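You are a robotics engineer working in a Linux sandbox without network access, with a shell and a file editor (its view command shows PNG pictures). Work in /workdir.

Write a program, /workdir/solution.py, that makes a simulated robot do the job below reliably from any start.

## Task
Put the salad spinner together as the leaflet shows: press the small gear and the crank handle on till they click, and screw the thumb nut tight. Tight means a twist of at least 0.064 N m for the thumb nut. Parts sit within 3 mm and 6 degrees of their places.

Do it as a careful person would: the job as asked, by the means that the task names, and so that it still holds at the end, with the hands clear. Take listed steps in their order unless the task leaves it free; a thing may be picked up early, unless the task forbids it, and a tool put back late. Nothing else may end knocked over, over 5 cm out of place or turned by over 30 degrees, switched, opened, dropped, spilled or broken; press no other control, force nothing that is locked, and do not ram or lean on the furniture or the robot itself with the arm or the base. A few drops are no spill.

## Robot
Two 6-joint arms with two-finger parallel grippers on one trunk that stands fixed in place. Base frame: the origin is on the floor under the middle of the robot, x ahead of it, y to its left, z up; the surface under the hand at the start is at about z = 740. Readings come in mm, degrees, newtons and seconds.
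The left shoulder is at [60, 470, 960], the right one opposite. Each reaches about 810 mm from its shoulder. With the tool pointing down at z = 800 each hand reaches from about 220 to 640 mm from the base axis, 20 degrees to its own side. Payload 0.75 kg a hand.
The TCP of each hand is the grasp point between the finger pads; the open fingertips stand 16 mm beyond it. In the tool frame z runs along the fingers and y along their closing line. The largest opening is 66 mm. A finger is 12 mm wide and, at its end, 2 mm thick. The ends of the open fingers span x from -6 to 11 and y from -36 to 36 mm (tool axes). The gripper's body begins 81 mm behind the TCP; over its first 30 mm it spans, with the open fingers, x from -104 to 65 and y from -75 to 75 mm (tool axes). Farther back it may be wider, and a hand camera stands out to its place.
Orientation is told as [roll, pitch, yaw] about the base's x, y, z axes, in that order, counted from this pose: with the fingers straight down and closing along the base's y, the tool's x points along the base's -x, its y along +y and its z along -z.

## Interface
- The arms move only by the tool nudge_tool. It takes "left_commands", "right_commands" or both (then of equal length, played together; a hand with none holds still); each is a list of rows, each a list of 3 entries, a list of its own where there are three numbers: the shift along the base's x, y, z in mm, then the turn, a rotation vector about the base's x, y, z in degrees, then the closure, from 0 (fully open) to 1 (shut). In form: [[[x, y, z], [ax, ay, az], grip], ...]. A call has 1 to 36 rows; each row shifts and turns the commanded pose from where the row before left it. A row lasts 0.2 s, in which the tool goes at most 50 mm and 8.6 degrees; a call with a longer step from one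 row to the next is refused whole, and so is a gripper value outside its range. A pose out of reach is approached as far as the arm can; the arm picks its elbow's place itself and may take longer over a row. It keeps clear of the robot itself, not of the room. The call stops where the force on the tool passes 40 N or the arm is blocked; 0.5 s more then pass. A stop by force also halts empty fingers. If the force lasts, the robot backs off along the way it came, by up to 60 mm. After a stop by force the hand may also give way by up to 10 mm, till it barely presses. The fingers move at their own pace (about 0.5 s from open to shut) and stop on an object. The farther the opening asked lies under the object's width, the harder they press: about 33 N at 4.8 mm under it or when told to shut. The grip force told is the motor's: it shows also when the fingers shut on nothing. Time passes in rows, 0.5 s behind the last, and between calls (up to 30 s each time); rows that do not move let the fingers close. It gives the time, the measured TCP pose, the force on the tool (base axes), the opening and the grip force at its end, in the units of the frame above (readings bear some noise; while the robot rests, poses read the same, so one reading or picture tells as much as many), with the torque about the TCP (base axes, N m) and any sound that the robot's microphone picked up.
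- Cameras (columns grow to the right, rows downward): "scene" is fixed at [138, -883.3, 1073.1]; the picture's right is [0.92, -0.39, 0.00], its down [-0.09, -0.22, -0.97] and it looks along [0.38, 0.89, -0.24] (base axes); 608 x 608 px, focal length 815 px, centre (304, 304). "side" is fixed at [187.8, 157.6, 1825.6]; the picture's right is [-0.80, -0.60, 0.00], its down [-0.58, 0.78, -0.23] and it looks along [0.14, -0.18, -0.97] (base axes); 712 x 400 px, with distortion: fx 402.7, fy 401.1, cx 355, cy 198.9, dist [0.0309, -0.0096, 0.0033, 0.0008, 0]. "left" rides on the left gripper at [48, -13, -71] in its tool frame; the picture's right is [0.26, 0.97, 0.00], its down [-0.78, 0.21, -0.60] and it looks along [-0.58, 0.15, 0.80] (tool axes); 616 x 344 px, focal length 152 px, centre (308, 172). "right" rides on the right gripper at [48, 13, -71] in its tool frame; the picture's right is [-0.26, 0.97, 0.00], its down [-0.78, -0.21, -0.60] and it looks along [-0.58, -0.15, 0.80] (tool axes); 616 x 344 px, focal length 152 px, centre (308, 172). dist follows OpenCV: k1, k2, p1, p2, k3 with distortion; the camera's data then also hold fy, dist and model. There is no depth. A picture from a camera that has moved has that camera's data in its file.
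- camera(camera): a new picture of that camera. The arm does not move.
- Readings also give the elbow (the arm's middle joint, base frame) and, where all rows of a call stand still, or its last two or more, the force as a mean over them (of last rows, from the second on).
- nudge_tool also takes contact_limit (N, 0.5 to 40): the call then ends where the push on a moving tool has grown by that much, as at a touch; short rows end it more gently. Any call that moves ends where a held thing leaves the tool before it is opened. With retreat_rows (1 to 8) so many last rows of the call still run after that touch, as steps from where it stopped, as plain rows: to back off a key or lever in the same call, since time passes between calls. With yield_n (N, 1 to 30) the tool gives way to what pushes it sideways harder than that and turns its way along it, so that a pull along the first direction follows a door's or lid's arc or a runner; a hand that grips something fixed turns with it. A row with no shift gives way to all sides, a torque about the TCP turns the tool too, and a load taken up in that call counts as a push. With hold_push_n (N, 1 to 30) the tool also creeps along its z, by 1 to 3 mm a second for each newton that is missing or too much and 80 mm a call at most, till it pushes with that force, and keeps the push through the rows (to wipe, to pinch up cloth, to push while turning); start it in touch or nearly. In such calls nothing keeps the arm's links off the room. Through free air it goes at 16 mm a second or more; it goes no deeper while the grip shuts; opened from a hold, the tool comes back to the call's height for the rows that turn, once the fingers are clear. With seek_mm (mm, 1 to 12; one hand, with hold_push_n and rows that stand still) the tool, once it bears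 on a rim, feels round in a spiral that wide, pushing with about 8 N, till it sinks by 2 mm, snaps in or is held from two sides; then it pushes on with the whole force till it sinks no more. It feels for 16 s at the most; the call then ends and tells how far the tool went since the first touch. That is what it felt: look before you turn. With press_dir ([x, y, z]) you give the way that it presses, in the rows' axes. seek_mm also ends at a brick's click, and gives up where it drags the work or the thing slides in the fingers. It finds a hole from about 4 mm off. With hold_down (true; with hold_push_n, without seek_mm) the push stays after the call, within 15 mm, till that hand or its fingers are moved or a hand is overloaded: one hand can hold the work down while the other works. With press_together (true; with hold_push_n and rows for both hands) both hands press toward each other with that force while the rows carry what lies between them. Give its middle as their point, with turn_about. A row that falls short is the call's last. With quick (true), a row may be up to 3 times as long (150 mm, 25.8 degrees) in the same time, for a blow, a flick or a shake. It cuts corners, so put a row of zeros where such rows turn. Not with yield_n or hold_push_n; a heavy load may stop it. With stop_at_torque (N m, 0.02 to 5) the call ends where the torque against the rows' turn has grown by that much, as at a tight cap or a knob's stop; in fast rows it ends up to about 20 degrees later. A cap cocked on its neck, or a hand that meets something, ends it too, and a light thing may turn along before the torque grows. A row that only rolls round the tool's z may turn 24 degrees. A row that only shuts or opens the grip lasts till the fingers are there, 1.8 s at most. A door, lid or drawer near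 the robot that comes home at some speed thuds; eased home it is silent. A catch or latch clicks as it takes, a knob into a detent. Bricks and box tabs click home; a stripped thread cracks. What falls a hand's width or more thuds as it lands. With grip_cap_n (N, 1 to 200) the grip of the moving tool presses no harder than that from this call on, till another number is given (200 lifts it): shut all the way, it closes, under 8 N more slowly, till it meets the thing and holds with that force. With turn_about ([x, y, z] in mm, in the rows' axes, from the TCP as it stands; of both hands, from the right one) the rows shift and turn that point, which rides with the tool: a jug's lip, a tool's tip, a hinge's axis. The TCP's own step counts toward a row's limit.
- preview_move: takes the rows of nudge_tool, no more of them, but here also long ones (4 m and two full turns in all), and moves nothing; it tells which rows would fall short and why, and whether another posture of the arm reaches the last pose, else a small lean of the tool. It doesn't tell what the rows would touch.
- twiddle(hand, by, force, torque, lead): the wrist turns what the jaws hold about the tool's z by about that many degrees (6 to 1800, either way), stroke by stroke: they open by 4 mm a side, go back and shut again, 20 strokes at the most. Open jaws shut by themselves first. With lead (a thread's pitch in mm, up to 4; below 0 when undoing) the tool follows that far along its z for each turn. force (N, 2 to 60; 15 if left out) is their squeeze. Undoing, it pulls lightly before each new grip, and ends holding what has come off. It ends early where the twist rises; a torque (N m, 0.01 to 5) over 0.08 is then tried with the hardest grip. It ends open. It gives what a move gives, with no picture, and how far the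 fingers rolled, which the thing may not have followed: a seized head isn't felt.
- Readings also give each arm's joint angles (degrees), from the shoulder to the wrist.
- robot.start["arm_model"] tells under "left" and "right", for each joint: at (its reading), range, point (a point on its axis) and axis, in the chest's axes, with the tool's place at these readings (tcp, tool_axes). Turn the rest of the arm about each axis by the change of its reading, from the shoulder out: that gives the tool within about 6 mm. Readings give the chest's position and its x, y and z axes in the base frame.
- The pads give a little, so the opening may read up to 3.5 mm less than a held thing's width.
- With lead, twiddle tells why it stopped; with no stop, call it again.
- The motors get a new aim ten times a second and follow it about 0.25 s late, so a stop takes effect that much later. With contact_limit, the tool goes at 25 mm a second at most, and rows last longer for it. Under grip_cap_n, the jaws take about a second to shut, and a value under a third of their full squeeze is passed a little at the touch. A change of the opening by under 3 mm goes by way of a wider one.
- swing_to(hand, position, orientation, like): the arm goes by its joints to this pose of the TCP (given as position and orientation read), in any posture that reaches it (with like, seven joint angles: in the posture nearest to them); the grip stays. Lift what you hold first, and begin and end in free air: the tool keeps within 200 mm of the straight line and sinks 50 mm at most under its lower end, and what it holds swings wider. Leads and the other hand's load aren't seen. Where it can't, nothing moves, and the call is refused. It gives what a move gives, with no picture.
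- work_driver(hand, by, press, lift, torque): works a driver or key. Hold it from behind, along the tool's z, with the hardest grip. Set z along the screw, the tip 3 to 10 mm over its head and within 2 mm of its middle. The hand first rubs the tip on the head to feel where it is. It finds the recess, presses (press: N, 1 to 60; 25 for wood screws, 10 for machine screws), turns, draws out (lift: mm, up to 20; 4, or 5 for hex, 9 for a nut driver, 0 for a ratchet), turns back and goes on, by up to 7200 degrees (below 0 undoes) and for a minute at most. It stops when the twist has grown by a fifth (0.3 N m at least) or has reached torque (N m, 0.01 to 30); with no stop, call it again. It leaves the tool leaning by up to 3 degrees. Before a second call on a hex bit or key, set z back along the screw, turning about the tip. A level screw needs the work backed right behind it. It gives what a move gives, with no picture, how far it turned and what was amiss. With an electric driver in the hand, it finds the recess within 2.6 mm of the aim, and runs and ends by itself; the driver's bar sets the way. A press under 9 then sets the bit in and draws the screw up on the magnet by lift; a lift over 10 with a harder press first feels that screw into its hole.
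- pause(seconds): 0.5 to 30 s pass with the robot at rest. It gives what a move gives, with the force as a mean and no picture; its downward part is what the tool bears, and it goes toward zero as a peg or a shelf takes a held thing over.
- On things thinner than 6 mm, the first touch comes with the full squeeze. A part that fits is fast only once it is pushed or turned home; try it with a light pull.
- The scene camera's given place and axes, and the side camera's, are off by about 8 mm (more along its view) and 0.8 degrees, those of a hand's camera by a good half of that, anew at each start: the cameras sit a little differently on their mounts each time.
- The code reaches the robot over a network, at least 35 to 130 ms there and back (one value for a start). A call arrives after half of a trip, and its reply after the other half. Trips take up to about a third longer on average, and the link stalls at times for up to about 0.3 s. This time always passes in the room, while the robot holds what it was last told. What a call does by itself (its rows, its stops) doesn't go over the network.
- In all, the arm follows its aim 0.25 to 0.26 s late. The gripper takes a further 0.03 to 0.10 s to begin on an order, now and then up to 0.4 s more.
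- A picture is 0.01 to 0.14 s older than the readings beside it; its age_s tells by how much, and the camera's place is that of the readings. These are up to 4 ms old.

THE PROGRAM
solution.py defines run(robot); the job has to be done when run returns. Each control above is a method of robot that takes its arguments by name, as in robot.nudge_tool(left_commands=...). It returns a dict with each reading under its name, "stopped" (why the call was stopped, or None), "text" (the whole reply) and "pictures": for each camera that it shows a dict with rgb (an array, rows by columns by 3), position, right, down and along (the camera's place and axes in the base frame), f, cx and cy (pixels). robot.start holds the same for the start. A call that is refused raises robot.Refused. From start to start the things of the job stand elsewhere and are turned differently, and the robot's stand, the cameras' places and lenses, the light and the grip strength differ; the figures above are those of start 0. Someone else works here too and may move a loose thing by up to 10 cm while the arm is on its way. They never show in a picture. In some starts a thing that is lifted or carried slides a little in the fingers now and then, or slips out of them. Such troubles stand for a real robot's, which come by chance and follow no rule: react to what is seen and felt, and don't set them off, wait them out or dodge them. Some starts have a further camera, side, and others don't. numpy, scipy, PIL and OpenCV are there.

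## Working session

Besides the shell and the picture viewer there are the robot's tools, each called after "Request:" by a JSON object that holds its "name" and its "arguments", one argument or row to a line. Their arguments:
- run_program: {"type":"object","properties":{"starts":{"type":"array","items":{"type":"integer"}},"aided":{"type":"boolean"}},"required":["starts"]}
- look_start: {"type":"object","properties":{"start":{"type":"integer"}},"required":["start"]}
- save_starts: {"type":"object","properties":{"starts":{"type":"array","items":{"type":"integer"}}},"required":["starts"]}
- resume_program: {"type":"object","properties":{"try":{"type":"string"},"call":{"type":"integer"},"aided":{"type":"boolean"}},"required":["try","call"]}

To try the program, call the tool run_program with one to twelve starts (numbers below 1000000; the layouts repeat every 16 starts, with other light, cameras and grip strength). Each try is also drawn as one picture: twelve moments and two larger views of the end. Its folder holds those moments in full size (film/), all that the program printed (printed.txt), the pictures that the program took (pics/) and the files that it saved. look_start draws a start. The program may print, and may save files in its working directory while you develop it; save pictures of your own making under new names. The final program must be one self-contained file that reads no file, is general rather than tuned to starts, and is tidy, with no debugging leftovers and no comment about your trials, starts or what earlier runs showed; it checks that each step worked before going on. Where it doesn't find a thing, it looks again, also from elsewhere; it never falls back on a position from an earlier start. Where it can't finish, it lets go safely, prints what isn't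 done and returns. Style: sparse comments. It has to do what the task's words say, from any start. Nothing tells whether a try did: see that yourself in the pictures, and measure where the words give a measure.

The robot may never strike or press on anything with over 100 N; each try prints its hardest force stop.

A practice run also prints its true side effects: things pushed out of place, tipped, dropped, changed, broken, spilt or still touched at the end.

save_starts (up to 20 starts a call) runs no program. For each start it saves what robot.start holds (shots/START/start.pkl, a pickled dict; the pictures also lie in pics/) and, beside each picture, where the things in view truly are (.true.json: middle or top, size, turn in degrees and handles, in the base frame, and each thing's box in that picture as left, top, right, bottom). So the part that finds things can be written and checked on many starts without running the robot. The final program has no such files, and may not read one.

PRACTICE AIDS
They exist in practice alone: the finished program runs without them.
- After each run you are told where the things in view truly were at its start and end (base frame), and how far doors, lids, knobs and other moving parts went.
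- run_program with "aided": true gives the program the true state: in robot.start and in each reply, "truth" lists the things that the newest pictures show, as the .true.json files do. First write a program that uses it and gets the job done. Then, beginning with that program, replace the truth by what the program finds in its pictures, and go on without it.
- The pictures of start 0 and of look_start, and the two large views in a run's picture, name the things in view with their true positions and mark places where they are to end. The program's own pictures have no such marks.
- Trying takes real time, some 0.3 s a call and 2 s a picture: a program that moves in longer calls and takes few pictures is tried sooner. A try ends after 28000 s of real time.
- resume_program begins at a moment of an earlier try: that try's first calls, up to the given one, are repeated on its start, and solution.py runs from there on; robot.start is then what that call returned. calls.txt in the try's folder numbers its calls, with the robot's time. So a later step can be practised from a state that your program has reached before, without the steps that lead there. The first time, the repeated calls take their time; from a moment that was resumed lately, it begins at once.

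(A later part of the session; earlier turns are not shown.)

```bash
cd /workdir && cut -c1-210 runs/016_start4/printed.txt
```

```text
stud [355.36 -42.55 875.  ] 51.006908795318886 -13.233219830219042 230.3001967274065
held 20.8 [ 4.3 -0.  25.6] [ 378.27 -437.69  767.63] tilt [-0.02  0.47] yaw 148.4 s0.00/0 true [373.0, -429.0] z[768.0, 805.0] yaw149.0 tilt0
held [ 5.79  0.05 26.77] [357.52 -47.87 902.03] tilt [ 6.26 -5.21] yaw -130.8 s0.23/81 true [350.0, -49.0] z[900.0, 940.0] yaw-125.0 tilt1
   lid [385.37  -2.21 820.83] tilt [0.04 0.  ] yaw -128.0 s1.00/91 peg [354.9  -41.25 874.81] 0.0 0
held [ 5.91  0.12 26.38] [315.12 -11.09 899.97] tilt [ 0.85 -0.16] yaw -129.6 s0.24/85 true [309.0, -11.0] z[893.0, 942.0] yaw-124.0 tilt7
   lid [385.33  -1.91 821.23] tilt [0.09 0.27] yaw -128.0 s1.00/70 peg [355.11 -41.01 875.31] 0.0 0
held [ 5.93  0.02 25.89] [399.31 -72.4  898.76] tilt [ 1.16 -0.29] yaw -130.0 s0.23/81 true [394.0, -71.0] z[891.0, 941.0] yaw-124.0 tilt8
   lid [385.05  -2.39 821.27] tilt [0.11 0.  ] yaw -128.0 s1.00/104 peg [355.91 -41.76 875.19] 0.2857142857142857 6
low [357.08 -42.89 882.47] tilt [0.   0.08] yaw -129.8 s0.00/0 true [352.0, -42.0] z[874.0, 925.0] yaw-124.0 tilt9
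aim [355.88 -41.69 877.05] tilt [0.5  0.57] yaw -129.7 s0.00/0 true [351.0, -40.0] z[868.0, 920.0] yaw-124.0 tilt9
dip [357.21 -40.43 873.99] tilt [0.68 0.31] yaw -129.7 s0.00/0 [-4.  -5.5  4. ] true [353.0, -39.0] z[862.0, 923.0] yaw-122.0 tilt15
    [355.92 -44.29 865.48] tilt [-0.4   0.39] yaw -129.8 s0.00 [6.2 9.4 8.1] true [352.0, -42.0] z[850.0, 920.0] yaw-120.0 tilt21 [382.0, 3.0] z[841.0, 855.0] yaw9.0 tilt0
    [355.93 -44.08 864.98] tilt [-0.18 -0.15] yaw -129.9 s0.00 [ 3.4  5.7 17. ] true [352.0, -42.0] z[850.0, 920.0] yaw-120.0 tilt20 [382.0, 3.0] z[841.0, 855.0] yaw9.0 tilt0
    [355.89 -44.18 864.62] tilt [ 0.12 -0.26] yaw -129.7 s0.00 [ 3.2  3.9 18.1] true [352.0, -42.0] z[850.0, 920.0] yaw-119.0 tilt20 [382.0, 3.0] z[841.0, 855.0] yaw9.0 tilt0
    [355.15 -44.98 859.66] tilt [-0.38  0.25] yaw -129.8 s0.00 [-4.7 -6.8  7.9] true [351.0, -44.0] z[851.0, 908.0] yaw-116.0 tilt11 [382.0, 3.0] z[841.0, 855.0] yaw9.0 tilt0
    [354.78 -45.4  853.17] tilt [-0.83  0.47] yaw -129.6 s0.00 [ 3.7  5.5 11.8] true [350.0, -45.0] z[847.0, 897.0] yaw-116.0 tilt7 [382.0, 3.0] z[841.0, 855.0] yaw9.0 tilt0
    [354.96 -45.01 850.  ] tilt [-0.59  0.29] yaw -129.6 s0.00 [ 2.7  5.5 14.5] true [350.0, -45.0] z[845.0, 893.0] yaw-116.0 tilt6 [383.0, 3.0] z[841.0, 855.0] yaw9.0 tilt0
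    [355.   -45.15 849.16] tilt [-0.44  0.17] yaw -129.6 s0.00 [ 3.9  3.9 15.9] true [350.0, -45.0] z[844.0, 892.0] yaw-116.0 tilt6 [383.0, 3.0] z[841.0, 855.0] yaw9.0 tilt0
    [355.   -45.15 848.66] tilt [-0.44  0.17] yaw -129.6 s0.00 [ 2.7  3.3 16.3] true [350.0, -45.0] z[844.0, 891.0] yaw-116.0 tilt6 [383.0, 3.0] z[841.0, 855.0] yaw9.0 tilt0
    [354.95 -44.88 847.72] tilt [-0.28  0.05] yaw -129.6 s0.00 [ 2.2  3.1 16. ] true [350.0, -45.0] z[843.0, 890.0] yaw-116.0 tilt5 [383.0, 3.0] z[841.0, 855.0] yaw9.0 tilt0
    [354.8  -44.95 843.37] tilt [-0.44  0.17] yaw -129.6 s0.00 [-5.4 -9.  11.5] true [350.0, -46.0] z[840.0, 884.0] yaw-116.0 tilt4 [383.0, 3.0] z[841.0, 855.0] yaw9.0 tilt0
    [355.46 -43.63 842.31] tilt [-0.26 -0.09] yaw -130.1 s0.00 [-4.7 -7.5 11.2] true [350.0, -45.0] z[840.0, 881.0] yaw-116.0 tilt3 [384.0, 4.0] z[841.0, 855.0] yaw9.0 tilt0
    [355.44 -43.62 841.91] tilt [-0.26 -0.09] yaw -130.2 s0.00 [ 1.1  1.4 14.4] true [350.0, -45.0] z[840.0, 880.0] yaw-116.0 tilt2 [384.0, 4.0] z[841.0, 855.0] yaw9.0 tilt0
    [355.54 -43.72 841.61] tilt [-0.26 -0.09] yaw -130.2 s0.00 [ 0.9  1.3 18.8] true [350.0, -45.0] z[840.0, 880.0] yaw-116.0 tilt1 [384.0, 4.0] z[841.0, 855.0] yaw9.0 tilt0
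    [355.5 -43.7 841.5] tilt [-0.2  -0.01] yaw -130.2 s0.00/0 [-4.  -6.1 20.6] true [350.0, -45.0] z[840.0, 879.0] yaw-116.0 tilt1 [384.0, 4.0] z[841.0, 855.0] yaw9.0 tilt0
    [355.16 -44.16 842.15] tilt [-0.41  0.03] yaw -130.4 s0.00 [-5.9 -9.9 -0.3] true [350.0, -45.0] z[840.0, 880.0] yaw-116.0 tilt1 [384.0, 4.0] z[841.0, 855.0] yaw9.0 tilt0
left 2.4743716952722252
[ 2.69  0.15 24.17]
after [356.32 -39.54 840.41] tilt [0.11 0.18] yaw -116.4 s0.64/161 true [348.0, -44.0] z[841.0, 878.0] yaw-116.0 tilt0 true [382.0, 5.0] z[820.0, 874.0] yaw-126.0 tilt0
== wheel at call 50 clock 296.2 pics 7
held 25.8 [ 0.89  0.   18.43] [ 424.23 -305.35  767.65] tilt [ 0.03 -0.32] yaw 0.1 s0.00/0 true [424.0, -301.0] z[769.0, 783.0] yaw-22.0 tilt0
held [ 1.47  0.12 18.44] [363.05 -30.29 897.22] tilt [-0.59  0.36] yaw 30.7 s0.86/36 true [359.0, -25.0] z[896.0, 911.0] yaw8.0 tilt1
   wheel [356.47 -39.92 840.73] tilt [0.48 0.39] yaw -116.5 s0.63/182
held [ 1.13  0.05 18.98] [370.27 -18.81 885.86] tilt [-0.11  0.12] yaw 30.7 s0.95/41 true [366.0, -14.0] z[886.0, 900.0] yaw8.0 tilt0
   wheel [355.55 -39.93 842.53] tilt [0.46 0.04] yaw -116.4 s0.63/213
low [355.45 -41.11 882.39] tilt [ 0.06 -0.01] yaw 30.8 s0.00/0 true [352.0, -36.0] z[879.0, 893.0] yaw10.0 tilt0
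aim [355.82 -39.33 880.48] tilt [ 0.31 -0.18] yaw 30.8 s0.00/0 true [352.0, -35.0] z[877.0, 891.0] yaw10.0 tilt0
dip [356.44 -37.76 876.97] tilt [ 0.53 -0.2 ] yaw 30.8 s0.00/0 [-1.9 -3.3  9.1] true [353.0, -33.0] z[874.0, 888.0] yaw10.0 tilt0
    [356.44 -37.66 876.97] tilt [ 0.53 -0.2 ] yaw 30.8 s0.00/0 [ 0.   0.  13.7] true [353.0, -33.0] z[874.0, 888.0] yaw10.0 tilt0 [383.0, 5.0] z[841.0, 855.0] yaw9.0 tilt0
    [356.69 -37.46 876.57] tilt [ 0.56 -0.34] yaw 30.8 s0.00/0 [ 2.6  3.2 18.1] true [353.0, -33.0] z[873.0, 888.0] yaw10.0 tilt1 [383.0, 5.0] z[841.0, 855.0] yaw9.0 tilt0
    [356.91 -37.23 876.87] tilt [ 0.64 -0.39] yaw 30.8 s0.00/0 [-4.8 -6.7 -1.6] true [353.0, -33.0] z[874.0, 888.0] yaw10.0 tilt1 [383.0, 5.0] z[841.0, 855.0] yaw9.0 tilt0
left 12.051320048133107
[ 1.1   0.22 21.9 ]
== nut on at call 74 clock 321.6 pics 11
```

```bash
cd /workdir && ls && wc -l src/*
```

```text
arm0.py
base.py
build.py
cal.pkl
dev.py
e1.py
e2.py
e3.py
e4.py
e5.py
e6.py
e7.py
fing.pkl
fing.py
fing2.py
hook.py
kin.py
kin_.py
lg.py
pics
plot.py
runs
shots
solution.py
src
start0
sv.pkl
t1.py
t10.py
t11.py
t12.py
t13.py
t14.py
t15.py
t16.py
t17.py
t18.py
t2.py
t3.py
t4.py
t5.py
t6.py
t7.py
t8.py
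t9.py
util.py
v
vis0.py
vis0_.py
x1.py
x2.py
x3.py
x4.py
x5.py
x6.py
x7.py
xr.py
  111 src/10_geometry.py
  168 src/20_vision.py
  115 src/30_shapes.py
  100 src/35_find.py
  228 src/40_arm.py
  175 src/50_job.py
  897 total
```

```bash
cd /workdir && cat src/10_geometry.py src/20_vision.py src/30_shapes.py
```

```text
"""Assembles the salad spinner by visual servoing with the two hand cameras (mm, degrees, newtons)."""
import cv2
import numpy as np
from scipy.ndimage import gaussian_filter, gaussian_filter1d, map_coordinates
from scipy.spatial.transform import Rotation

UP = np.array([0.0, 0.0, 1.0])
DOWN = np.diag([-1.0, 1.0, -1.0])
FLANGE = np.array([[0.0, 0.0, 1.0], [0.0, 1.0, 0.0], [-1.0, 0.0, 0.0]])
SIDE = {"left": 1, "right": -1}
TABLE = 740.0


class Failed(Exception):
    pass


# ---------------------------------------------------------------- geometry

def rot(vector):
    return Rotation.from_rotvec(np.radians(np.asarray(vector, float))).as_matrix()


def rotvec(matrix):
    return np.degrees(Rotation.from_matrix(matrix).as_rotvec())


def spin(angle):
    return rot(UP * angle)


def norm(v):
    return float(np.linalg.norm(v))


def unit(v):
    return np.asarray(v, float) / max(norm(v), 1e-9)


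def flat(v, z=0.0):
    return np.array([v[0], v[1], z], float)


def heading(v):
    return float(np.degrees(np.arctan2(v[1], v[0])))


def toward(angle):
    return spin(angle)[:, 0]


def wrap(angle, period=360.0):
    return (angle + period / 2) % period - period / 2


def swing(a, b):
    """The smallest rotation that takes direction a to direction b."""
    axis = np.cross(a, b)
    return rot(unit(axis) * np.degrees(np.arctan2(norm(axis), np.dot(a, b))))


def tilt_of(R):
    return float(np.degrees(np.arccos(np.clip(R[2, 2], -1, 1))))


def ramp(x, low, high):
    return np.clip((x - low) / (high - low), 0, 1)


def solve(residuals, x, scale, priors, steps=4):
    """Gauss-Newton with Cauchy weights on the residuals and plain weights on the priors."""
    x = np.array(x, float)
    both = lambda v: np.concatenate([residuals(v), priors(v)])
    plain = len(priors(x))
    for _ in range(steps):
        r = both(x)
        J = np.column_stack([(both(x + d) - r) * 1e3 for d in np.eye(len(x)) * 1e-3])
        w = 1 / (1 + (r / scale) ** 2)
        w[len(w) - plain:] = 1
        H = J.T @ (J * w[:, None]) + 1e-9 * np.eye(len(x))
        x -= np.linalg.solve(H, J.T @ (w * r))
    return x, H


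def shoulder(side):
    return np.array([60.0, 470.0 * SIDE[side], 960.0])


def forward(side, q):
    s = -SIDE[side]
    R = spin(s * q[0]) @ rot([0, q[1], 0])
    p = shoulder(side) + R @ [60, 0, 300]
    R = R @ rot([0, q[2] - 90, 0])
    p = p + R @ [300, 0, 0]
    R = R @ rot([s * q[3], 0, 0]) @ rot([0, q[4], 0]) @ rot([s * q[5], 0, 0])
    return p + R @ [200, 0, 0], R @ FLANGE


def inverse(side, p, R):
    s = -SIDE[side]
    w = p - 200 * R[:, 2] - shoulder(side)
    upper, d = np.hypot(60, 300), min(norm(w), 605.0)
    lift = np.degrees(np.arctan2(w[2], np.hypot(w[0], w[1]))
                      + np.arccos(np.clip((upper ** 2 + d ** 2 - 9e4) / (2 * upper * d), -1, 1)))
    bend = np.degrees(np.arccos(np.clip((upper ** 2 + 9e4 - d ** 2) / (600 * upper), -1, 1)))
    q1 = 90 - lift - heading([300, 60])
    q2 = 270 - lift - bend - q1
    wrist = (spin(heading(w)) @ rot([0, q1 + q2 - 90, 0])).T @ R @ FLANGE.T
    a, b, c = Rotation.from_matrix(wrist).as_euler("XYX", degrees=True)
    return np.array([s * heading(w), q1, q2, s * a, b, s * c])


# ---------------------------------------------------------------- pictures

def mount(side):
    """Nominal place and axes (rows: right, down, along) of a hand's camera in its tool frame."""
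    s = -SIDE[side]
    along = unit([-0.5767, -0.1526 * s, 0.8025])
    right = unit([-0.256 * s, 0.9667, 0])
    right = unit(right - along * (along @ right))
    return np.array([48.05, 12.8 * s, -70.8]), np.array([right, np.cross(along, right), along])


def finger_edges(width):
    """Points and tangents on the outline of both fingers, in the tool frame."""
    points, tangents = [], []
    for s in (1, -1):
        for a, b, t in (((8.65, 2.0, 15.65), (15.55, 16.6, -18), np.linspace(0.08, 1, 24)),
                        ((-1.04, 0.14, 15.65), (8.65, 0.14, 15.65), np.linspace(0.2, 0.8, 6)),
                        ((-25.2, 6.8, -52), (-1.04, 0.11, 15.65), np.linspace(0, 0.95, 36))):
            a, b = (np.array([x, s * (width / 2 + y), z]) for x, y, z in (a, b))
            points.append(a + (b - a) * t[:, None])
            tangents.append(np.tile(unit(b - a) * s, (len(t), 1)))
    return np.vstack(points), np.vstack(tangents)


FINGER_SLICES = [(15.65, -1.0, 8.7, 0.0, 2.0), (-18, -13.0, 15.6, 0.0, 16.6), (-35, -19.0, 24.0, 2.0, 26.0),
                 (-52, -25.2, 31.0, 5.0, 33.0), (-62, -27.0, 28.0, 5.0, 33.0)]


def finger_solids(width):
    for s in (1, -1):
        boxes = [[(x, s * (width / 2 + y), z) for x in (x0, x1) for y in (y0, y1)]
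                 for z, x0, x1, y0, y1 in FINGER_SLICES]
        for a, b in zip(boxes, boxes[1:]):
            yield np.array(a + b)


class View:
    """One picture of a hand's camera, with the pose that the arm read for its tool."""

    def __init__(self, arm, picture, width):
        self.arm, self.width = arm, width
        self.rgb = np.asarray(picture["rgb"], np.float32)
        self.f, self.centre = picture["f"], np.array([picture["cx"], picture["cy"]]) - 0.5
        place, axes = mount(arm.side)
        u, _, v = np.linalg.svd(np.array([picture["right"], picture["down"], picture["along"]]).T @ axes)
        self.read = np.asarray(picture["position"], float) - u @ v @ place - arm.bias, u @ v
        self.hidden, self.maps = [], {}
        self.place()

    def place(self):
        self.p, self.R = self.arm.forward(inverse(self.arm.side, *self.read))
        place, axes = self.arm.lens
        self.eye, self.axes = self.p + self.R @ place, axes @ self.R.T
        return self

    def hide(self, solids):
        self.hidden = list(solids)
        self.maps.pop("clear", None)

    def pixels(self, points):
        c = (np.asarray(points) - self.eye) @ self.axes.T
        return self.f * c[..., :2] / np.maximum(c[..., 2:], 4.0) + self.centre

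    def on_plane(self, uv, z):
        uv = (np.asarray(uv, float) - self.centre) / self.f
        d = np.concatenate([uv, np.ones(uv.shape[:-1] + (1,))], -1) @ self.axes
        return self.eye + d * (z - self.eye[2]) / np.minimum(d[..., 2:], -1e-3)

    def clear(self):
        """1 where neither the fingers nor what they hold hide the room."""
        if "clear" not in self.maps:
            mask = np.ones(self.rgb.shape[:2], np.uint8)
            for solid in [self.p + s @ self.R.T for s in finger_solids(self.width)] + self.hidden:
                uv = self.pixels(solid).astype(np.float32)
                cv2.fillConvexPoly(mask, np.rint(cv2.convexHull(uv)).astype(np.int32), 0)
            mask[0] = mask[-50:] = mask[:, [0, -1]] = 0
            self.maps["clear"] = cv2.erode(mask, np.ones((3, 3), np.uint8)).astype(np.float32)
        return self.maps["clear"]

    def colour(self, name):
        """How much each pixel looks like that colour, 0 to 1."""
        if name not in self.maps:
            r, g, b = np.moveaxis(gaussian_filter(self.rgb, (0.5, 0.5, 0)) * self.arm.gain + 5, 2, 0)
            rg, gb = np.log(r / g), np.log(g / b)
            self.maps[name] = {
                "green": lambda: ramp(-rg, 0.02, 0.22) * ramp(gb, 0.1, 0.26),
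                "ring": lambda: ramp(-rg, -0.08, 0.1) * ramp(gb, 0.03, 0.1),
                "orange": lambda: ramp(rg, 0.28, 0.46) * ramp(gb / np.maximum(rg, 0.3), 0.45, 0.75),
                "red": lambda: ramp(rg - 1.3 * gb, 0.0, 0.35) * ramp(rg, 0.15, 0.4),
                "white": lambda: ramp(-np.hypot(rg - 0.03, gb - 0.07), -0.27, -0.12) * ramp(g, 70, 125),
                "wood": lambda: ramp(-np.hypot(rg - 0.22, (gb - 0.36) * 0.7), -0.17, -0.11) * ramp(g, 55, 75),
                "amber": lambda: (r - b) / 90,
                "dark": lambda: -np.log(r + g + b + 60) * 1.5,
            }[name]().astype(np.float32)
        return self.maps[name]

    def sample(self, image, uv):
        return map_coordinates(image, [uv[..., 1], uv[..., 0]], order=1, mode="nearest")

    def edges(self, uv, normals, colour, span):
        """Where the colour ends along each outward normal, and how sure that is."""
        s = np.arange(-span - 3, span + 3.01, 0.25)
        line = uv[:, None] + s[None, :, None] * normals[:, None]
        layers = [90 * self.colour(colour)] if colour == "amber" else np.moveaxis(self.rgb, 2, 0)
        slopes = [gaussian_filter1d(self.sample(layer, line), 2.6, axis=1, order=1) * 4 for layer in layers]
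        strength = np.sqrt(sum(g ** 2 for g in slopes))
        like = gaussian_filter1d(self.sample(self.colour(colour), line), 2, axis=1)
        gate = np.clip(np.roll(like, 7, 1) - np.roll(like, -7, 1), 0, 1)
        peak = (strength >= np.roll(strength, 1, 1)) & (strength > np.roll(strength, -1, 1))
        score = np.sqrt(np.minimum(strength, 60)) * gate * peak * (1 - 0.35 * (s / (span + 1)) ** 2)
        i, k = np.arange(len(uv)), np.argmax(score[:, 12:-12], 1) + 12
        a, b, c = strength[i, k - 1], strength[i, k], strength[i, k + 1]
        offset = s[k] + 0.25 * np.clip(0.5 * (a - c) / np.minimum(a - 2 * b + c, -1e-6), -1, 1)
        return uv + offset[:, None] * normals, ramp(score[i, k], 0.25, 1.8)

    def from_above(self, image, z, corner, size, step):
        """The image laid flat on the plane at height z; rows run along x, columns along y."""
        x, y = np.meshgrid(*(corner[i] + step * np.arange(size[i]) for i in (0, 1)), indexing="ij")
        uv = self.pixels(np.dstack([x, y, np.full(x.shape, z)])).astype(np.float32)
        return cv2.remap(image, uv[..., 0], uv[..., 1], cv2.INTER_LINEAR)


def calibrate_lens(side, views):
    """The camera's true place on the gripper, from the outline of the open fingers."""
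    place, axes = mount(side)

    def pixels(points, x, view):
        c = (points - place - x[..., None, :3]) @ (rot(x[3:]) if x.ndim == 1 else np.eye(3)) @ axes.T
        return view.f * c[..., :2] / c[..., 2:] + view.centre

    def outline(view, x):
        points, tangents = finger_edges(view.width)
        uv = pixels(points, x, view)
        t = pixels(points + 0.1 * tangents, x, view) - uv
        return points, uv, np.c_[t[:, 1], -t[:, 0]] / np.linalg.norm(t, axis=1)[:, None]

    grid = np.mgrid[-16:16.1:1, -13:13.1:1, -19.5:19.6:1.5].reshape(3, -1).T
    score = np.zeros(len(grid))
    for view in views:
        points, _, normals = (a[::2] for a in outline(view, np.zeros(6)))
        uv = np.clip(np.rint(pixels(points, grid, view)).astype(int), 0, np.array(view.rgb.shape[1::-1]) - 1)
        slope = sum(gaussian_filter(view.colour("dark"), 2, order=order)[uv[..., 1], uv[..., 0]] * normals[:, i]
                    for i, order in enumerate([(0, 1), (1, 0)]))
        score -= np.clip(slope, -0.09, 0.09).sum(1)
    x = np.r_[grid[np.argmax(score)], 0, 0, 0]
    for span in (5, 3, 2):
        seen = []
        for view in views:
            points, uv, normals = outline(view, x)
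            seen.append((view, points, normals, *view.edges(uv, normals, "dark", span)))
        misses = lambda v: np.concatenate([np.sum((pixels(p, v, w) - e) * n, 1) * k for w, p, n, e, k in seen])
        x, _ = solve(misses, x, span / 7, lambda v: v * np.repeat([0.07, 1.2], 3) * np.sqrt(len(views)))
    return place + x[:3], axes @ rot(x[3:]).T



def white_balance(view):
    """Channel gains that give the table top its usual colour."""
    top = view.from_above(view.rgb * view.clear()[..., None], TABLE, (260, -550), (100, 275), 4.0).reshape(-1, 3) + 5
    ratios = np.log(top[:, :2] / top[:, 1:])
    usual = middle = np.array([0.22, 0.35])
    for radius in (0.17, 0.1, 0.07):
        wood = (np.linalg.norm(ratios - middle, axis=1) < radius) & (top[:, 1] > 60)
        if wood.sum() < 200:
            return np.ones(3)
        middle = np.median(ratios[wood], 0)
    return np.exp([usual[0] - middle[0], 0, middle[1] - usual[1]]) * 130 / np.median(top[wood, 1])

# ---------------------------------------------------------------- the parts' shapes

def circle(radius, z, x=0.0, count=48):
    a = np.linspace(0, 2 * np.pi, count, endpoint=False)
    return np.c_[x + radius * np.cos(a), radius * np.sin(a), np.full(count, float(z))]


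def turned(*profile, x=0.0, count=48):
    return np.vstack([circle(r, z, x, count) for r, z in profile])


def teeth(count, profile, z0, z1):
    tooth = np.array([(r, s * half, z) for r, half in profile for s in (1, -1) for z in (z0, z1)], float)
    return [tooth @ spin(360 * i / count).T for i in range(count)]


def bar(x0, x1, half, z0, z1):
    return np.array([(x, y, z) for x in (x0, x1) for y in (-half, half) for z in (z0, z1)], float)


class Shape:
    """Convex solids whose joint outline shows in one colour, and rings that bound a colour or a dark hole."""

    def __init__(self, colour, solids, rings=()):
        self.colour, self.solids, self.rings = colour, solids, rings

    def outline(self, view, p, R, spacing=2.0):
        """Visible edges as (points in the part's frame, pixels, outward normals, colour)."""
        found = []
        hulls = []
        for solid in self.solids:
            uv = view.pixels(p + solid @ R.T)
            order = cv2.convexHull(uv.astype(np.float32), returnPoints=False).ravel()
            hulls.append((solid[order], uv[order]))
        if hulls:
            points, uv, normals = map(np.vstack, zip(*(self.along(view, p, R, *h, spacing) for h in hulls)))
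            mask = np.zeros(np.array(view.rgb.shape[:2]) * 2, np.uint8)
            for _, corners in hulls:
                cv2.fillConvexPoly(mask, np.rint(corners * 32).astype(np.int32), 1, shift=4)
            free = view.sample(mask.astype(np.float32), (uv + normals) * 2) < 0.4
            found.append((points[free], uv[free], normals[free], self.colour))
        for ring, colour, side in self.rings:
            points, uv, normals = self.along(view, p, R, ring, view.pixels(p + ring @ R.T), spacing / 2)
            found.append((points, uv, normals * side, colour))
        visible = []
        for points, uv, normals, colour in found:
            keep = np.minimum(view.sample(view.clear(), uv), view.sample(view.clear(), uv + normals)) > 0.9
            visible.append((points[keep], uv[keep], normals[keep], colour))
        return [edge for edge in visible if len(edge[0])]

    @staticmethod
    def along(view, p, R, corners, uv, spacing):
        step = np.roll(uv, -1, 0) - uv
        length = np.maximum(np.linalg.norm(step, axis=1), 1e-6)
        ends = np.cumsum(length)
        count = int(np.clip(ends[-1] / spacing, 8, 260))
        at = (np.arange(count) + 0.5) * ends[-1] / count
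        i = np.searchsorted(ends, at)
        points = corners[i] + (np.roll(corners, -1, 0) - corners)[i] * (1 - (ends[i] - at) / length[i])[:, None]
        sense = np.sign(np.sum(uv[:, 0] * step[:, 1] - uv[:, 1] * step[:, 0]))
        return points, view.pixels(p + points @ R.T), sense * np.c_[step[i, 1], -step[i, 0]] / length[i, None]


class Pose:
    """A part's pose: p is the middle of its underside, R's third column its axis."""

    def __init__(self, p, R=np.eye(3), support=0.0, count=0, info=None):
        self.p, self.R, self.support, self.count, self.info = np.array(p, float), R, support, count, info

    def at(self, x=0.0, z=0.0):
        return self.p + self.R @ [x, 0, z]


def fit(shape, views, guess, spans=(6, 3, 2, 1.5), shift=(30, 30, 30), tilt=5.0, turn=0.01, axes=np.eye(3)):
    """Fits the shape's edges to the pictures. shift, tilt and turn say how well the guess is known on those axes."""
    sigma = np.r_[shift, np.ones(2) * tilt, turn]
    pose = lambda v: (guess.p + axes @ v[:3], rot(axes @ v[3:]) @ guess.R)
    x, H, seen = np.zeros(6), None, []

    def misses(v):
        p, R = pose(v)
        return np.concatenate([np.sum((w.pixels(p + m @ R.T) - e) * n, 1) * k for w, m, n, e, k in seen])

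    for span in spans:
        seen = [(view, points, normals, *view.edges(uv, normals, colour, span))
                for view in views for points, uv, normals, colour in shape.outline(view, *pose(x))]
        if not seen:
            return Pose(guess.p, guess.R)
        x, H = solve(misses, x, max(0.35, span / 5), lambda v: v / sigma, steps=3)
    sure = np.concatenate([k for *_, k in seen])
    hits = (np.abs(misses(x)) < 0.9 * sure) & (sure > 0.25)
    return Pose(*pose(x), float(hits.mean()), int(hits.sum()), H)


STUD, PIN = 49.5, 48.0
SHAPES = {
    "bowl": Shape("ring", [], [(circle(74, 2), "ring", 1)]),
    "basket": Shape("green", [turned((62, 0), (78, 60), (78, 64))]),
    "disc": Shape("orange", [turned((79, 7.5), (79, 10.5))]),
    "lid": Shape("white", [turned((91, 6), (91, 9))], [(circle(6, 21), "dark", 1)]),
    "gear": Shape("orange", [turned((11.5, 0), (11.5, 10), (10.5, 13.5), count=24)]
                  + teeth(12, [(11, 2.0), (16.3, 0.7)], 0, 10)),
    "wheel": Shape("green", [turned((33, 0), (33, 8)), turned((11, 8), (11, 22), count=24), bar(0, PIN, 6, 16, 22),
                             turned((9.5, 16), (9.5, 22), x=PIN, count=24), turned((4, 22), (4, 37), x=PIN, count=16)]
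                   + teeth(30, [(32.5, 2.0), (37.5, 0.7)], 0, 8), [(circle(5.3, 22), "dark", 1)]),
    "nut": Shape("red", [turned((9, 0), (13.5, 3), (13.5, 14), count=32)]),
    "handle": Shape("white", [turned((9.5, 0), (9.5, 20), count=32), turned((9.5, 16), (12, 20), (12, 26), (9, 30), count=32)]),
}
HELD = {**SHAPES, "basket": Shape("green", SHAPES["basket"].solids, [
    (circle(74.4, 56), "green", -1), (circle(69.3, 36.5), "green", 1), (circle(67.5, 30), "green", -1)])}
PEGS = {
    "gear": Shape("amber", [turned((5.7, -10), count=16), turned((4.5, -10), (4.5, -1), (3.7, 0), count=16)]),
    "wheel": Shape("dark", [turned((4, -9), (4, -1), (3.2, 0), count=16)]),
}
```

```bash
cd /workdir && cat src/35_find.py src/40_arm.py
```

```text
# ---------------------------------------------------------------- finding parts

# radius and height of the round face that shows best from above
FACES = {"bowl": (74, 2), "basket": (78, 62), "disc": (79, 8), "lid": (91, 9),
         "wheel": (35, 6), "gear": (14, 8), "nut": (13.5, 10), "handle": (12, 20)}
WORKTOP = np.array([[225.0, -640.0], [715.0, 640.0]])


def round_mask(radius, size):
    return (np.hypot(*np.ogrid[-size:size + 1, -size:size + 1]) <= radius).astype(np.float32)


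def candidates(view, name, base, near=None, within=None):
    """Places on the plane at height base where a round patch has the part's colour and size."""
    radius, level = FACES[name]
    step = 2.0 if radius < 40 else 4.0
    low, high = WORKTOP if near is None else (near[:2] - within, near[:2] + within)
    corner, size = low - radius - 20, ((high - low + 2 * radius + 40) / step).astype(int)
    clear = view.from_above(view.clear(), base + level, corner, size, step)
    like = view.from_above(view.colour(SHAPES[name].colour), base + level, corner, size, step) * clear
    band = lambda a, b: round_mask(b / step, int(b / step) + 1) - round_mask(a / step, int(b / step) + 1)
    bands = (band(61, 74), band(25, 55)) if name == "bowl" else (band(-1, radius), band(radius + 4, radius + 14))
    (inside, seen), (outside, _) = (
        [cv2.filter2D(m, -1, k / k.sum(), borderType=cv2.BORDER_CONSTANT) for m in (like, clear)] for k in bands)
    score = (inside / (seen + 0.02) - outside / (_ + 0.02)) * (np.minimum(seen, _) > (0.7 if radius < 40 else 0.4))
    found = []
    for _ in range(4):
        i = np.array(np.unravel_index(np.argmax(score), score.shape))
        if score[tuple(i)] < 0.25:
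            break
        if np.all(corner + i * step > low) and np.all(corner + i * step < high):
            found.append((np.r_[corner + i * step, base], float(score[tuple(i)])))
        cv2.circle(score, (int(i[1]), int(i[0])), int(1.5 * radius / step), 0, -1)
    return found


def best_turn(view, pose, colour, inside, outside, angles):
    """The pose turned about its axis so that the inside points show the colour and the others don't."""
    def mean(points, R):
        uv = view.pixels(pose.p + points @ R.T)
        seen = view.sample(view.clear(), uv)
        return np.sum(view.sample(view.colour(colour), uv) * seen), np.sum(seen)

    def contrast(R):
        (a, m), (b, n) = mean(inside, R), mean(outside, R)
        return (a / m - b / n) * min(m / len(inside) * 1.5, 1) if min(m, n) > 1 else 0.0

    scores = [contrast(pose.R @ spin(a)) for a in angles]
    return Pose(pose.p, pose.R @ spin(angles[int(np.argmax(scores))]), pose.support, pose.count, pose.info), max(scores)


def with_turn(view, name, pose):
    """Finds how the part is turned, for those where it shows."""
    if name == "wheel":
        arm = np.array([(x, y, 22) for x in range(30, 56, 3) for y in (-4, 0, 4)] + [(PIN, 0, z) for z in range(22, 37)])
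        return best_turn(view, pose, "green", arm, np.vstack([arm @ spin(a).T for a in (-30, 30)]), range(0, 360, 2))[0]
    if name == "gear":
        tips = np.vstack([circle(r, 10, count=12) for r in (13, 14, 15)])
        return best_turn(view, pose, "orange", tips, tips @ spin(15).T, range(0, 30, 3))[0]
    if name == "lid":
        stud = np.array([(STUD + x, y, z) for x, y in ((0, 0), (2.5, 0), (-2.5, 0), (0, 2.5), (0, -2.5)) for z in range(24, 54, 3)])
        return best_turn(view, pose, "dark", stud, np.vstack([stud @ spin(a).T for a in (-25, 25)]), range(0, 360, 2))[0]
    return pose


def detect(view, name, base=TABLE + 2, near=None, within=None, avoid=()):
    """The best fit of the part in the picture, or None."""
    best = None
    for p, score in candidates(view, name, base, near, within):
        if any(norm(flat(p - c)) < r for c, r in avoid):
            continue
        big = FACES[name][0] > 40
        pose = fit(SHAPES[name], [view], with_turn(view, name, Pose(p)), (8, 4, 2, 1.5) if big else (4, 2, 1.5),
                   (30, 30, 3), 3.0 if big else 0.7, 3.0 if name in ("wheel", "gear") else 0.01)
        pose = with_turn(view, name, pose) if name == "lid" else pose
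        pose.score = score * pose.support
        if pose.support > 0.5 and abs(pose.p[2] - base) < 22 and (best is None or pose.score > best.score):
            best = pose
    return best


def slide(shape, view, guess):
    """The held part's pose, searched along the ways in which it can slide and tip in the fingers."""
    edges = [e for e in shape.outline(view, guess.p, guess.R, 3.0) if e[3] == shape.colour]
    if not edges:
        return guess
    points, _, normals = (np.vstack([e[i] for e in edges]) for i in range(3))
    pivot, like, best = view.p + 8 * view.R[:, 2], view.colour(shape.colour), (-np.inf, guess)
    shifts = np.mgrid[-6:6.1:1.5, 0:1, -9:30.1:1.0].reshape(3, -1).T
    for tip in range(-15, 16, 3):
        turn = rot(view.R[:, 1] * tip)
        p, R = pivot + turn @ (guess.p - pivot) + shifts @ view.R.T, turn @ guess.R
        uv = view.pixels(p[:, None] + points @ R.T)
        seen = view.sample(view.clear(), uv)
        step = (view.sample(like, uv - 2.5 * normals) - view.sample(like, uv + 2.5 * normals)) * seen
        score = step.sum(1) / (seen.sum(1) + 0.2 * len(points)) - 0.004 * (abs(tip) + np.linalg.norm(shifts, axis=1))
        best = max(best, (score.max(), Pose(p[np.argmax(score)], R)), key=lambda c: c[0])
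    return best[1]


# ---------------------------------------------------------------- the arms

STIFFNESS = 4.0  # N m per degree, shoulder and elbow
REACH = 585.0  # shoulder to wrist, with the elbow still a little bent
OPEN = 66.0


class Link:
    """The robot, its latest readings and what its microphone has picked up."""

    def __init__(self, robot):
        self.robot, self.reading, self.heard = robot, robot.start, ""

    def call(self, name, **arguments):
        reply = getattr(self.robot, name)(**arguments)
        if "clock" in reply:
            self.reading = reply
        self.heard += str(reply.get("heard") or "")
        return reply


class Arm:
    """Poses are true ones: the joints' readings plus the offsets that the pictures have shown."""

    def __init__(self, link, side):
        self.link, self.side, self.shoulder = link, side, shoulder(side)
        self.offset, self.lead, self.bias = np.zeros(6), np.zeros(6), np.zeros(3)
        self.lens, self.gain = mount(side), np.ones(3)
        self.closure, self.holds, self.held = 0.0, None, None

    def read(self, name):
        return np.asarray(self.link.reading[f"{self.side}_{name}"], float)

    @property
    def joints(self):
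        R = Rotation.from_euler("xyz", self.read("orientation"), degrees=True).as_matrix() @ DOWN
        return inverse(self.side, self.read("position"), R)

    @property
    def pose(self):
        return self.forward(self.joints)

    @property
    def width(self):
        return float(self.read("gripper_width"))

    def forward(self, q):
        return forward(self.side, q + self.offset)

    def inverse(self, p, R):
        return inverse(self.side, p, R) - self.offset

    def stretch(self, p, R):
        return norm(p - 200 * R[:, 2] - self.shoulder)

    def drawn_in(self, p, R):
        """The nearest place at that height which is in reach."""
        wrist = p - 200 * R[:, 2] - self.shoulder
        return p - unit(flat(wrist)) * max(0.0, norm(wrist[:2]) - np.sqrt(REACH ** 2 - wrist[2] ** 2))

    def look(self):
        return View(self, self.link.call("camera", camera=self.side)["pictures"][self.side], self.width)

    def send(self, path):
        """Commands these joint angles, one row each."""
        poses = [forward(self.side, q) for q in [self.joints + self.lead, *path]]
        rows = []
        for (p0, R0), (p1, R1) in zip(poses, poses[1:]):
            shift, turn = p1 - p0, rotvec(R1 @ R0.T)
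            parts = int(max(norm(shift) / 48, norm(turn) / 8.4)) + 1
            rows += [[(shift / parts).tolist(), (turn / parts).tolist(), self.closure]] * parts
        for i in range(0, len(rows), 36):
            stopped = self.link.call("nudge_tool", **{f"{self.side}_commands": rows[i:i + 36]})["stopped"]
            if stopped:
                self.lead = np.zeros(6)
                return stopped
        self.lead = path[-1] - self.joints
        return None

    def play(self):
        """How many degrees friction holds each joint behind its command."""
        p, R = self.pose
        return np.array([0.15, 0.13 + 0.0016 * norm(flat(p - 200 * R[:, 2] - self.shoulder)), 0.38, 0.1, 0.17, 0.1])

    def move(self, p, R, step=30.0):
        """A straight move, with each joint's command leading it by its play."""
        p0, start, play = self.pose[0], self.joints, self.play()
        change = self.inverse(p, R) - start
        count = int(max(norm(p - p0) / step, np.abs(change).max() / 6.5)) + 1
        last, lead, way, path = start, np.clip(self.lead, -play, play), np.zeros(6), []
        for t in np.arange(1, count + 1) / count:
            q = self.inverse(p0 + (p - p0) * t, self.forward(start + change * t)[1])
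            way = np.where(np.abs(q - last) > 0.04 / count, np.sign(q - last), way)
            lead = np.where(way != 0, way * play, lead * 0.8)
            path.append(q + lead)
            last = q
        stopped = self.send(path)
        if not stopped:
            play = self.play()
            moved = ((self.joints - start) * way > 0.1) | (np.abs(change) > 2)
            self.lead = np.where(moved, way * play, np.clip(self.lead, -play, play))
        return stopped

    def turn_joints(self, change):
        """Turns single joints; the others keep their commands."""
        play, start = self.play(), self.joints
        stopped = self.send([start + change + np.where(change == 0, np.clip(self.lead, -play, play), np.sign(change) * play)])
        self.lead = np.where((self.joints - start) * np.sign(change) > 0.1, np.sign(change) * play, np.clip(self.lead, -play, play))
        return stopped

    def lever(self, point):
        """How far a point of the tool moves for each degree of each joint."""
        q = self.joints
        places = [p + R @ point for p, R in map(self.forward, [q, *(q + 0.01 * np.eye(6))])]
        return 100 * (np.array(places[1:]) - places[0])

    def lower(self, p, R):
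        """Comes down on the pose in shrinking steps, so that the big joints don't reverse."""
        for _ in range(5):
            gap = self.pose[0][2] - p[2]
            if gap < 1.5 and norm(flat(self.pose[0] - p)) < 2.5:
                break
            if self.move(p + UP * 0.4 * gap * (gap > 7), R, 12.0):
                break

    def aim(self, point, target, tolerance):
        """Swings the wrist until the shoulder alone would bring that point of the tool down on the target."""
        for _ in range(8):
            p, R = self.pose
            lever, miss = self.lever(point), target - p - R @ point
            miss -= lever[1] * miss[2] / lever[1, 2]
            change = np.linalg.solve(lever[3:5, :2].T, miss[:2])
            change *= np.abs(change) * np.linalg.norm(lever[3:5, :2], axis=1) > tolerance
            if not change.any():
                break
            self.turn_joints(np.r_[0, 0, 0, np.clip(change, -1, 1), 0])

    def dip(self, depth):
        return self.turn_joints(np.eye(6)[1] * depth / -self.lever(np.zeros(3))[1, 2])

    def travel(self, p, R, height, step=35.0):
        """Up to that height, across, and down to the pose."""
        p0, R0 = self.pose
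        legs = [(flat(p0, height), R0)] if p0[2] < height - 8 else []
        legs += [(flat(p, height), R)] if p[2] < height - 8 else []
        for q, Q in [(self.drawn_in(*leg), leg[1]) for leg in legs] + [(p, R)]:
            if self.move(q, Q, step):
                raise Failed(f"the {self.side} arm met something on its way")

    def grip(self, width):
        self.closure = float(np.clip(1 - width / OPEN, 0, 1))
        self.link.call("nudge_tool", **{f"{self.side}_commands": [[[0, 0, 0], [0, 0, 0], self.closure]] * 2})

    def push(self, p, R, force, step=4.0):
        """Goes down to the pose; where it is blocked it presses with up to that force. Gives the height left.

        The shoulder and elbow lead by what an upright force bends them, so nothing is dragged sideways.
        """
        load, play, self.link.heard = 0.0, self.play(), ""
        for _ in range(40):
            z, q = self.pose[0][2], self.joints
            if z < p[2] + 0.7:
                break
            change = self.inverse(flat(p, max(z - step, p[2])), R) - q
            bend = -np.degrees(self.lever(np.zeros(3))[:, 2]) * [0, 1, 1, 0, 0, 0] * load / 1000 / STIFFNESS
            lead = np.where(np.abs(change) > 0.15, np.sign(change) * play, np.clip(self.lead, -play, play))
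            if self.send([q + change + np.r_[lead[0], play[1], lead[2:]] + bend]):
                break
            sunk = z - self.pose[0][2]
            if "snap" in self.link.heard:
                force = 0.0
            if sunk < 0.8:
                if load >= force:
                    break
                load = min(load + 4.0, force)
            elif sunk > 0.7 * step:
                load = max(load - 8.0, 0.0)
        left = self.pose[0][2] - p[2]
        self.send([self.joints])
        return left

    def part_pose(self):
        p, R = self.pose
        return Pose(p + R @ self.held.p, R @ self.held.R)

    def tool_pose(self, p, R):
        """The tool's pose that brings the held part to this pose."""
        tool = R @ self.held.R.T
        return p - tool @ self.held.p, tool


class Calibration:
    """Finds the joints' offsets from round parts that lie level, at a known height, and are seen more than once."""

    def __init__(self, arms):
        self.arms, self.sightings = list(arms), []

    def add(self, view, name, pose, height, group):
        pose = fit(SHAPES[name], [view], pose, (3, 2, 1.5), (50, 50, 50), 20.0)
        if pose.support < 0.8 or pose.count < 60:
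            return
        spread = np.linalg.inv(pose.info)[:5, :5] * 0.7 + np.diag([0.5, 0.5, 0.7, 0.2, 0.2]) ** 2
        self.sightings.append((view.arm, inverse(view.arm.side, *view.read), view.R.T @ (pose.p - view.p),
                               view.R.T @ pose.R[:, 2], np.linalg.cholesky(np.linalg.inv(spread)).T, height, group))

    def update(self):
        groups = list({s[-1]: 0 for s in self.sightings})

        def seen(x):
            for arm, q, p, axis, weight, height, group in self.sightings:
                tool_p, tool_R = forward(arm.side, q + x[:12].reshape(2, 6)[self.arms.index(arm)])
                yield tool_p + tool_R @ p, np.degrees(tool_R @ axis), weight, height, groups.index(group)

        def misses(x):
            return np.concatenate([weight @ np.r_[p - flat(x[12 + 2 * i:], height), -axis[1], axis[0]]
                                   for p, axis, weight, height, i in seen(x)])

        if not groups:
            return
        x = np.concatenate([arm.offset for arm in self.arms])
        x = np.concatenate([x] + [np.median([s[0][:2] for s in seen(x) if s[-1] == i], 0) for i in range(len(groups))])
        usual = np.tile([0.9, 1.0, 1.5, 2.2, 2.2, 2.5], 2)
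        for scale in (8.0, 2.0):
            x, _ = solve(misses, x, scale, lambda v: v[:12] / usual, steps=3)
        for arm, offset in zip(self.arms, x[:12].reshape(2, 6)):
            arm.offset = offset
```

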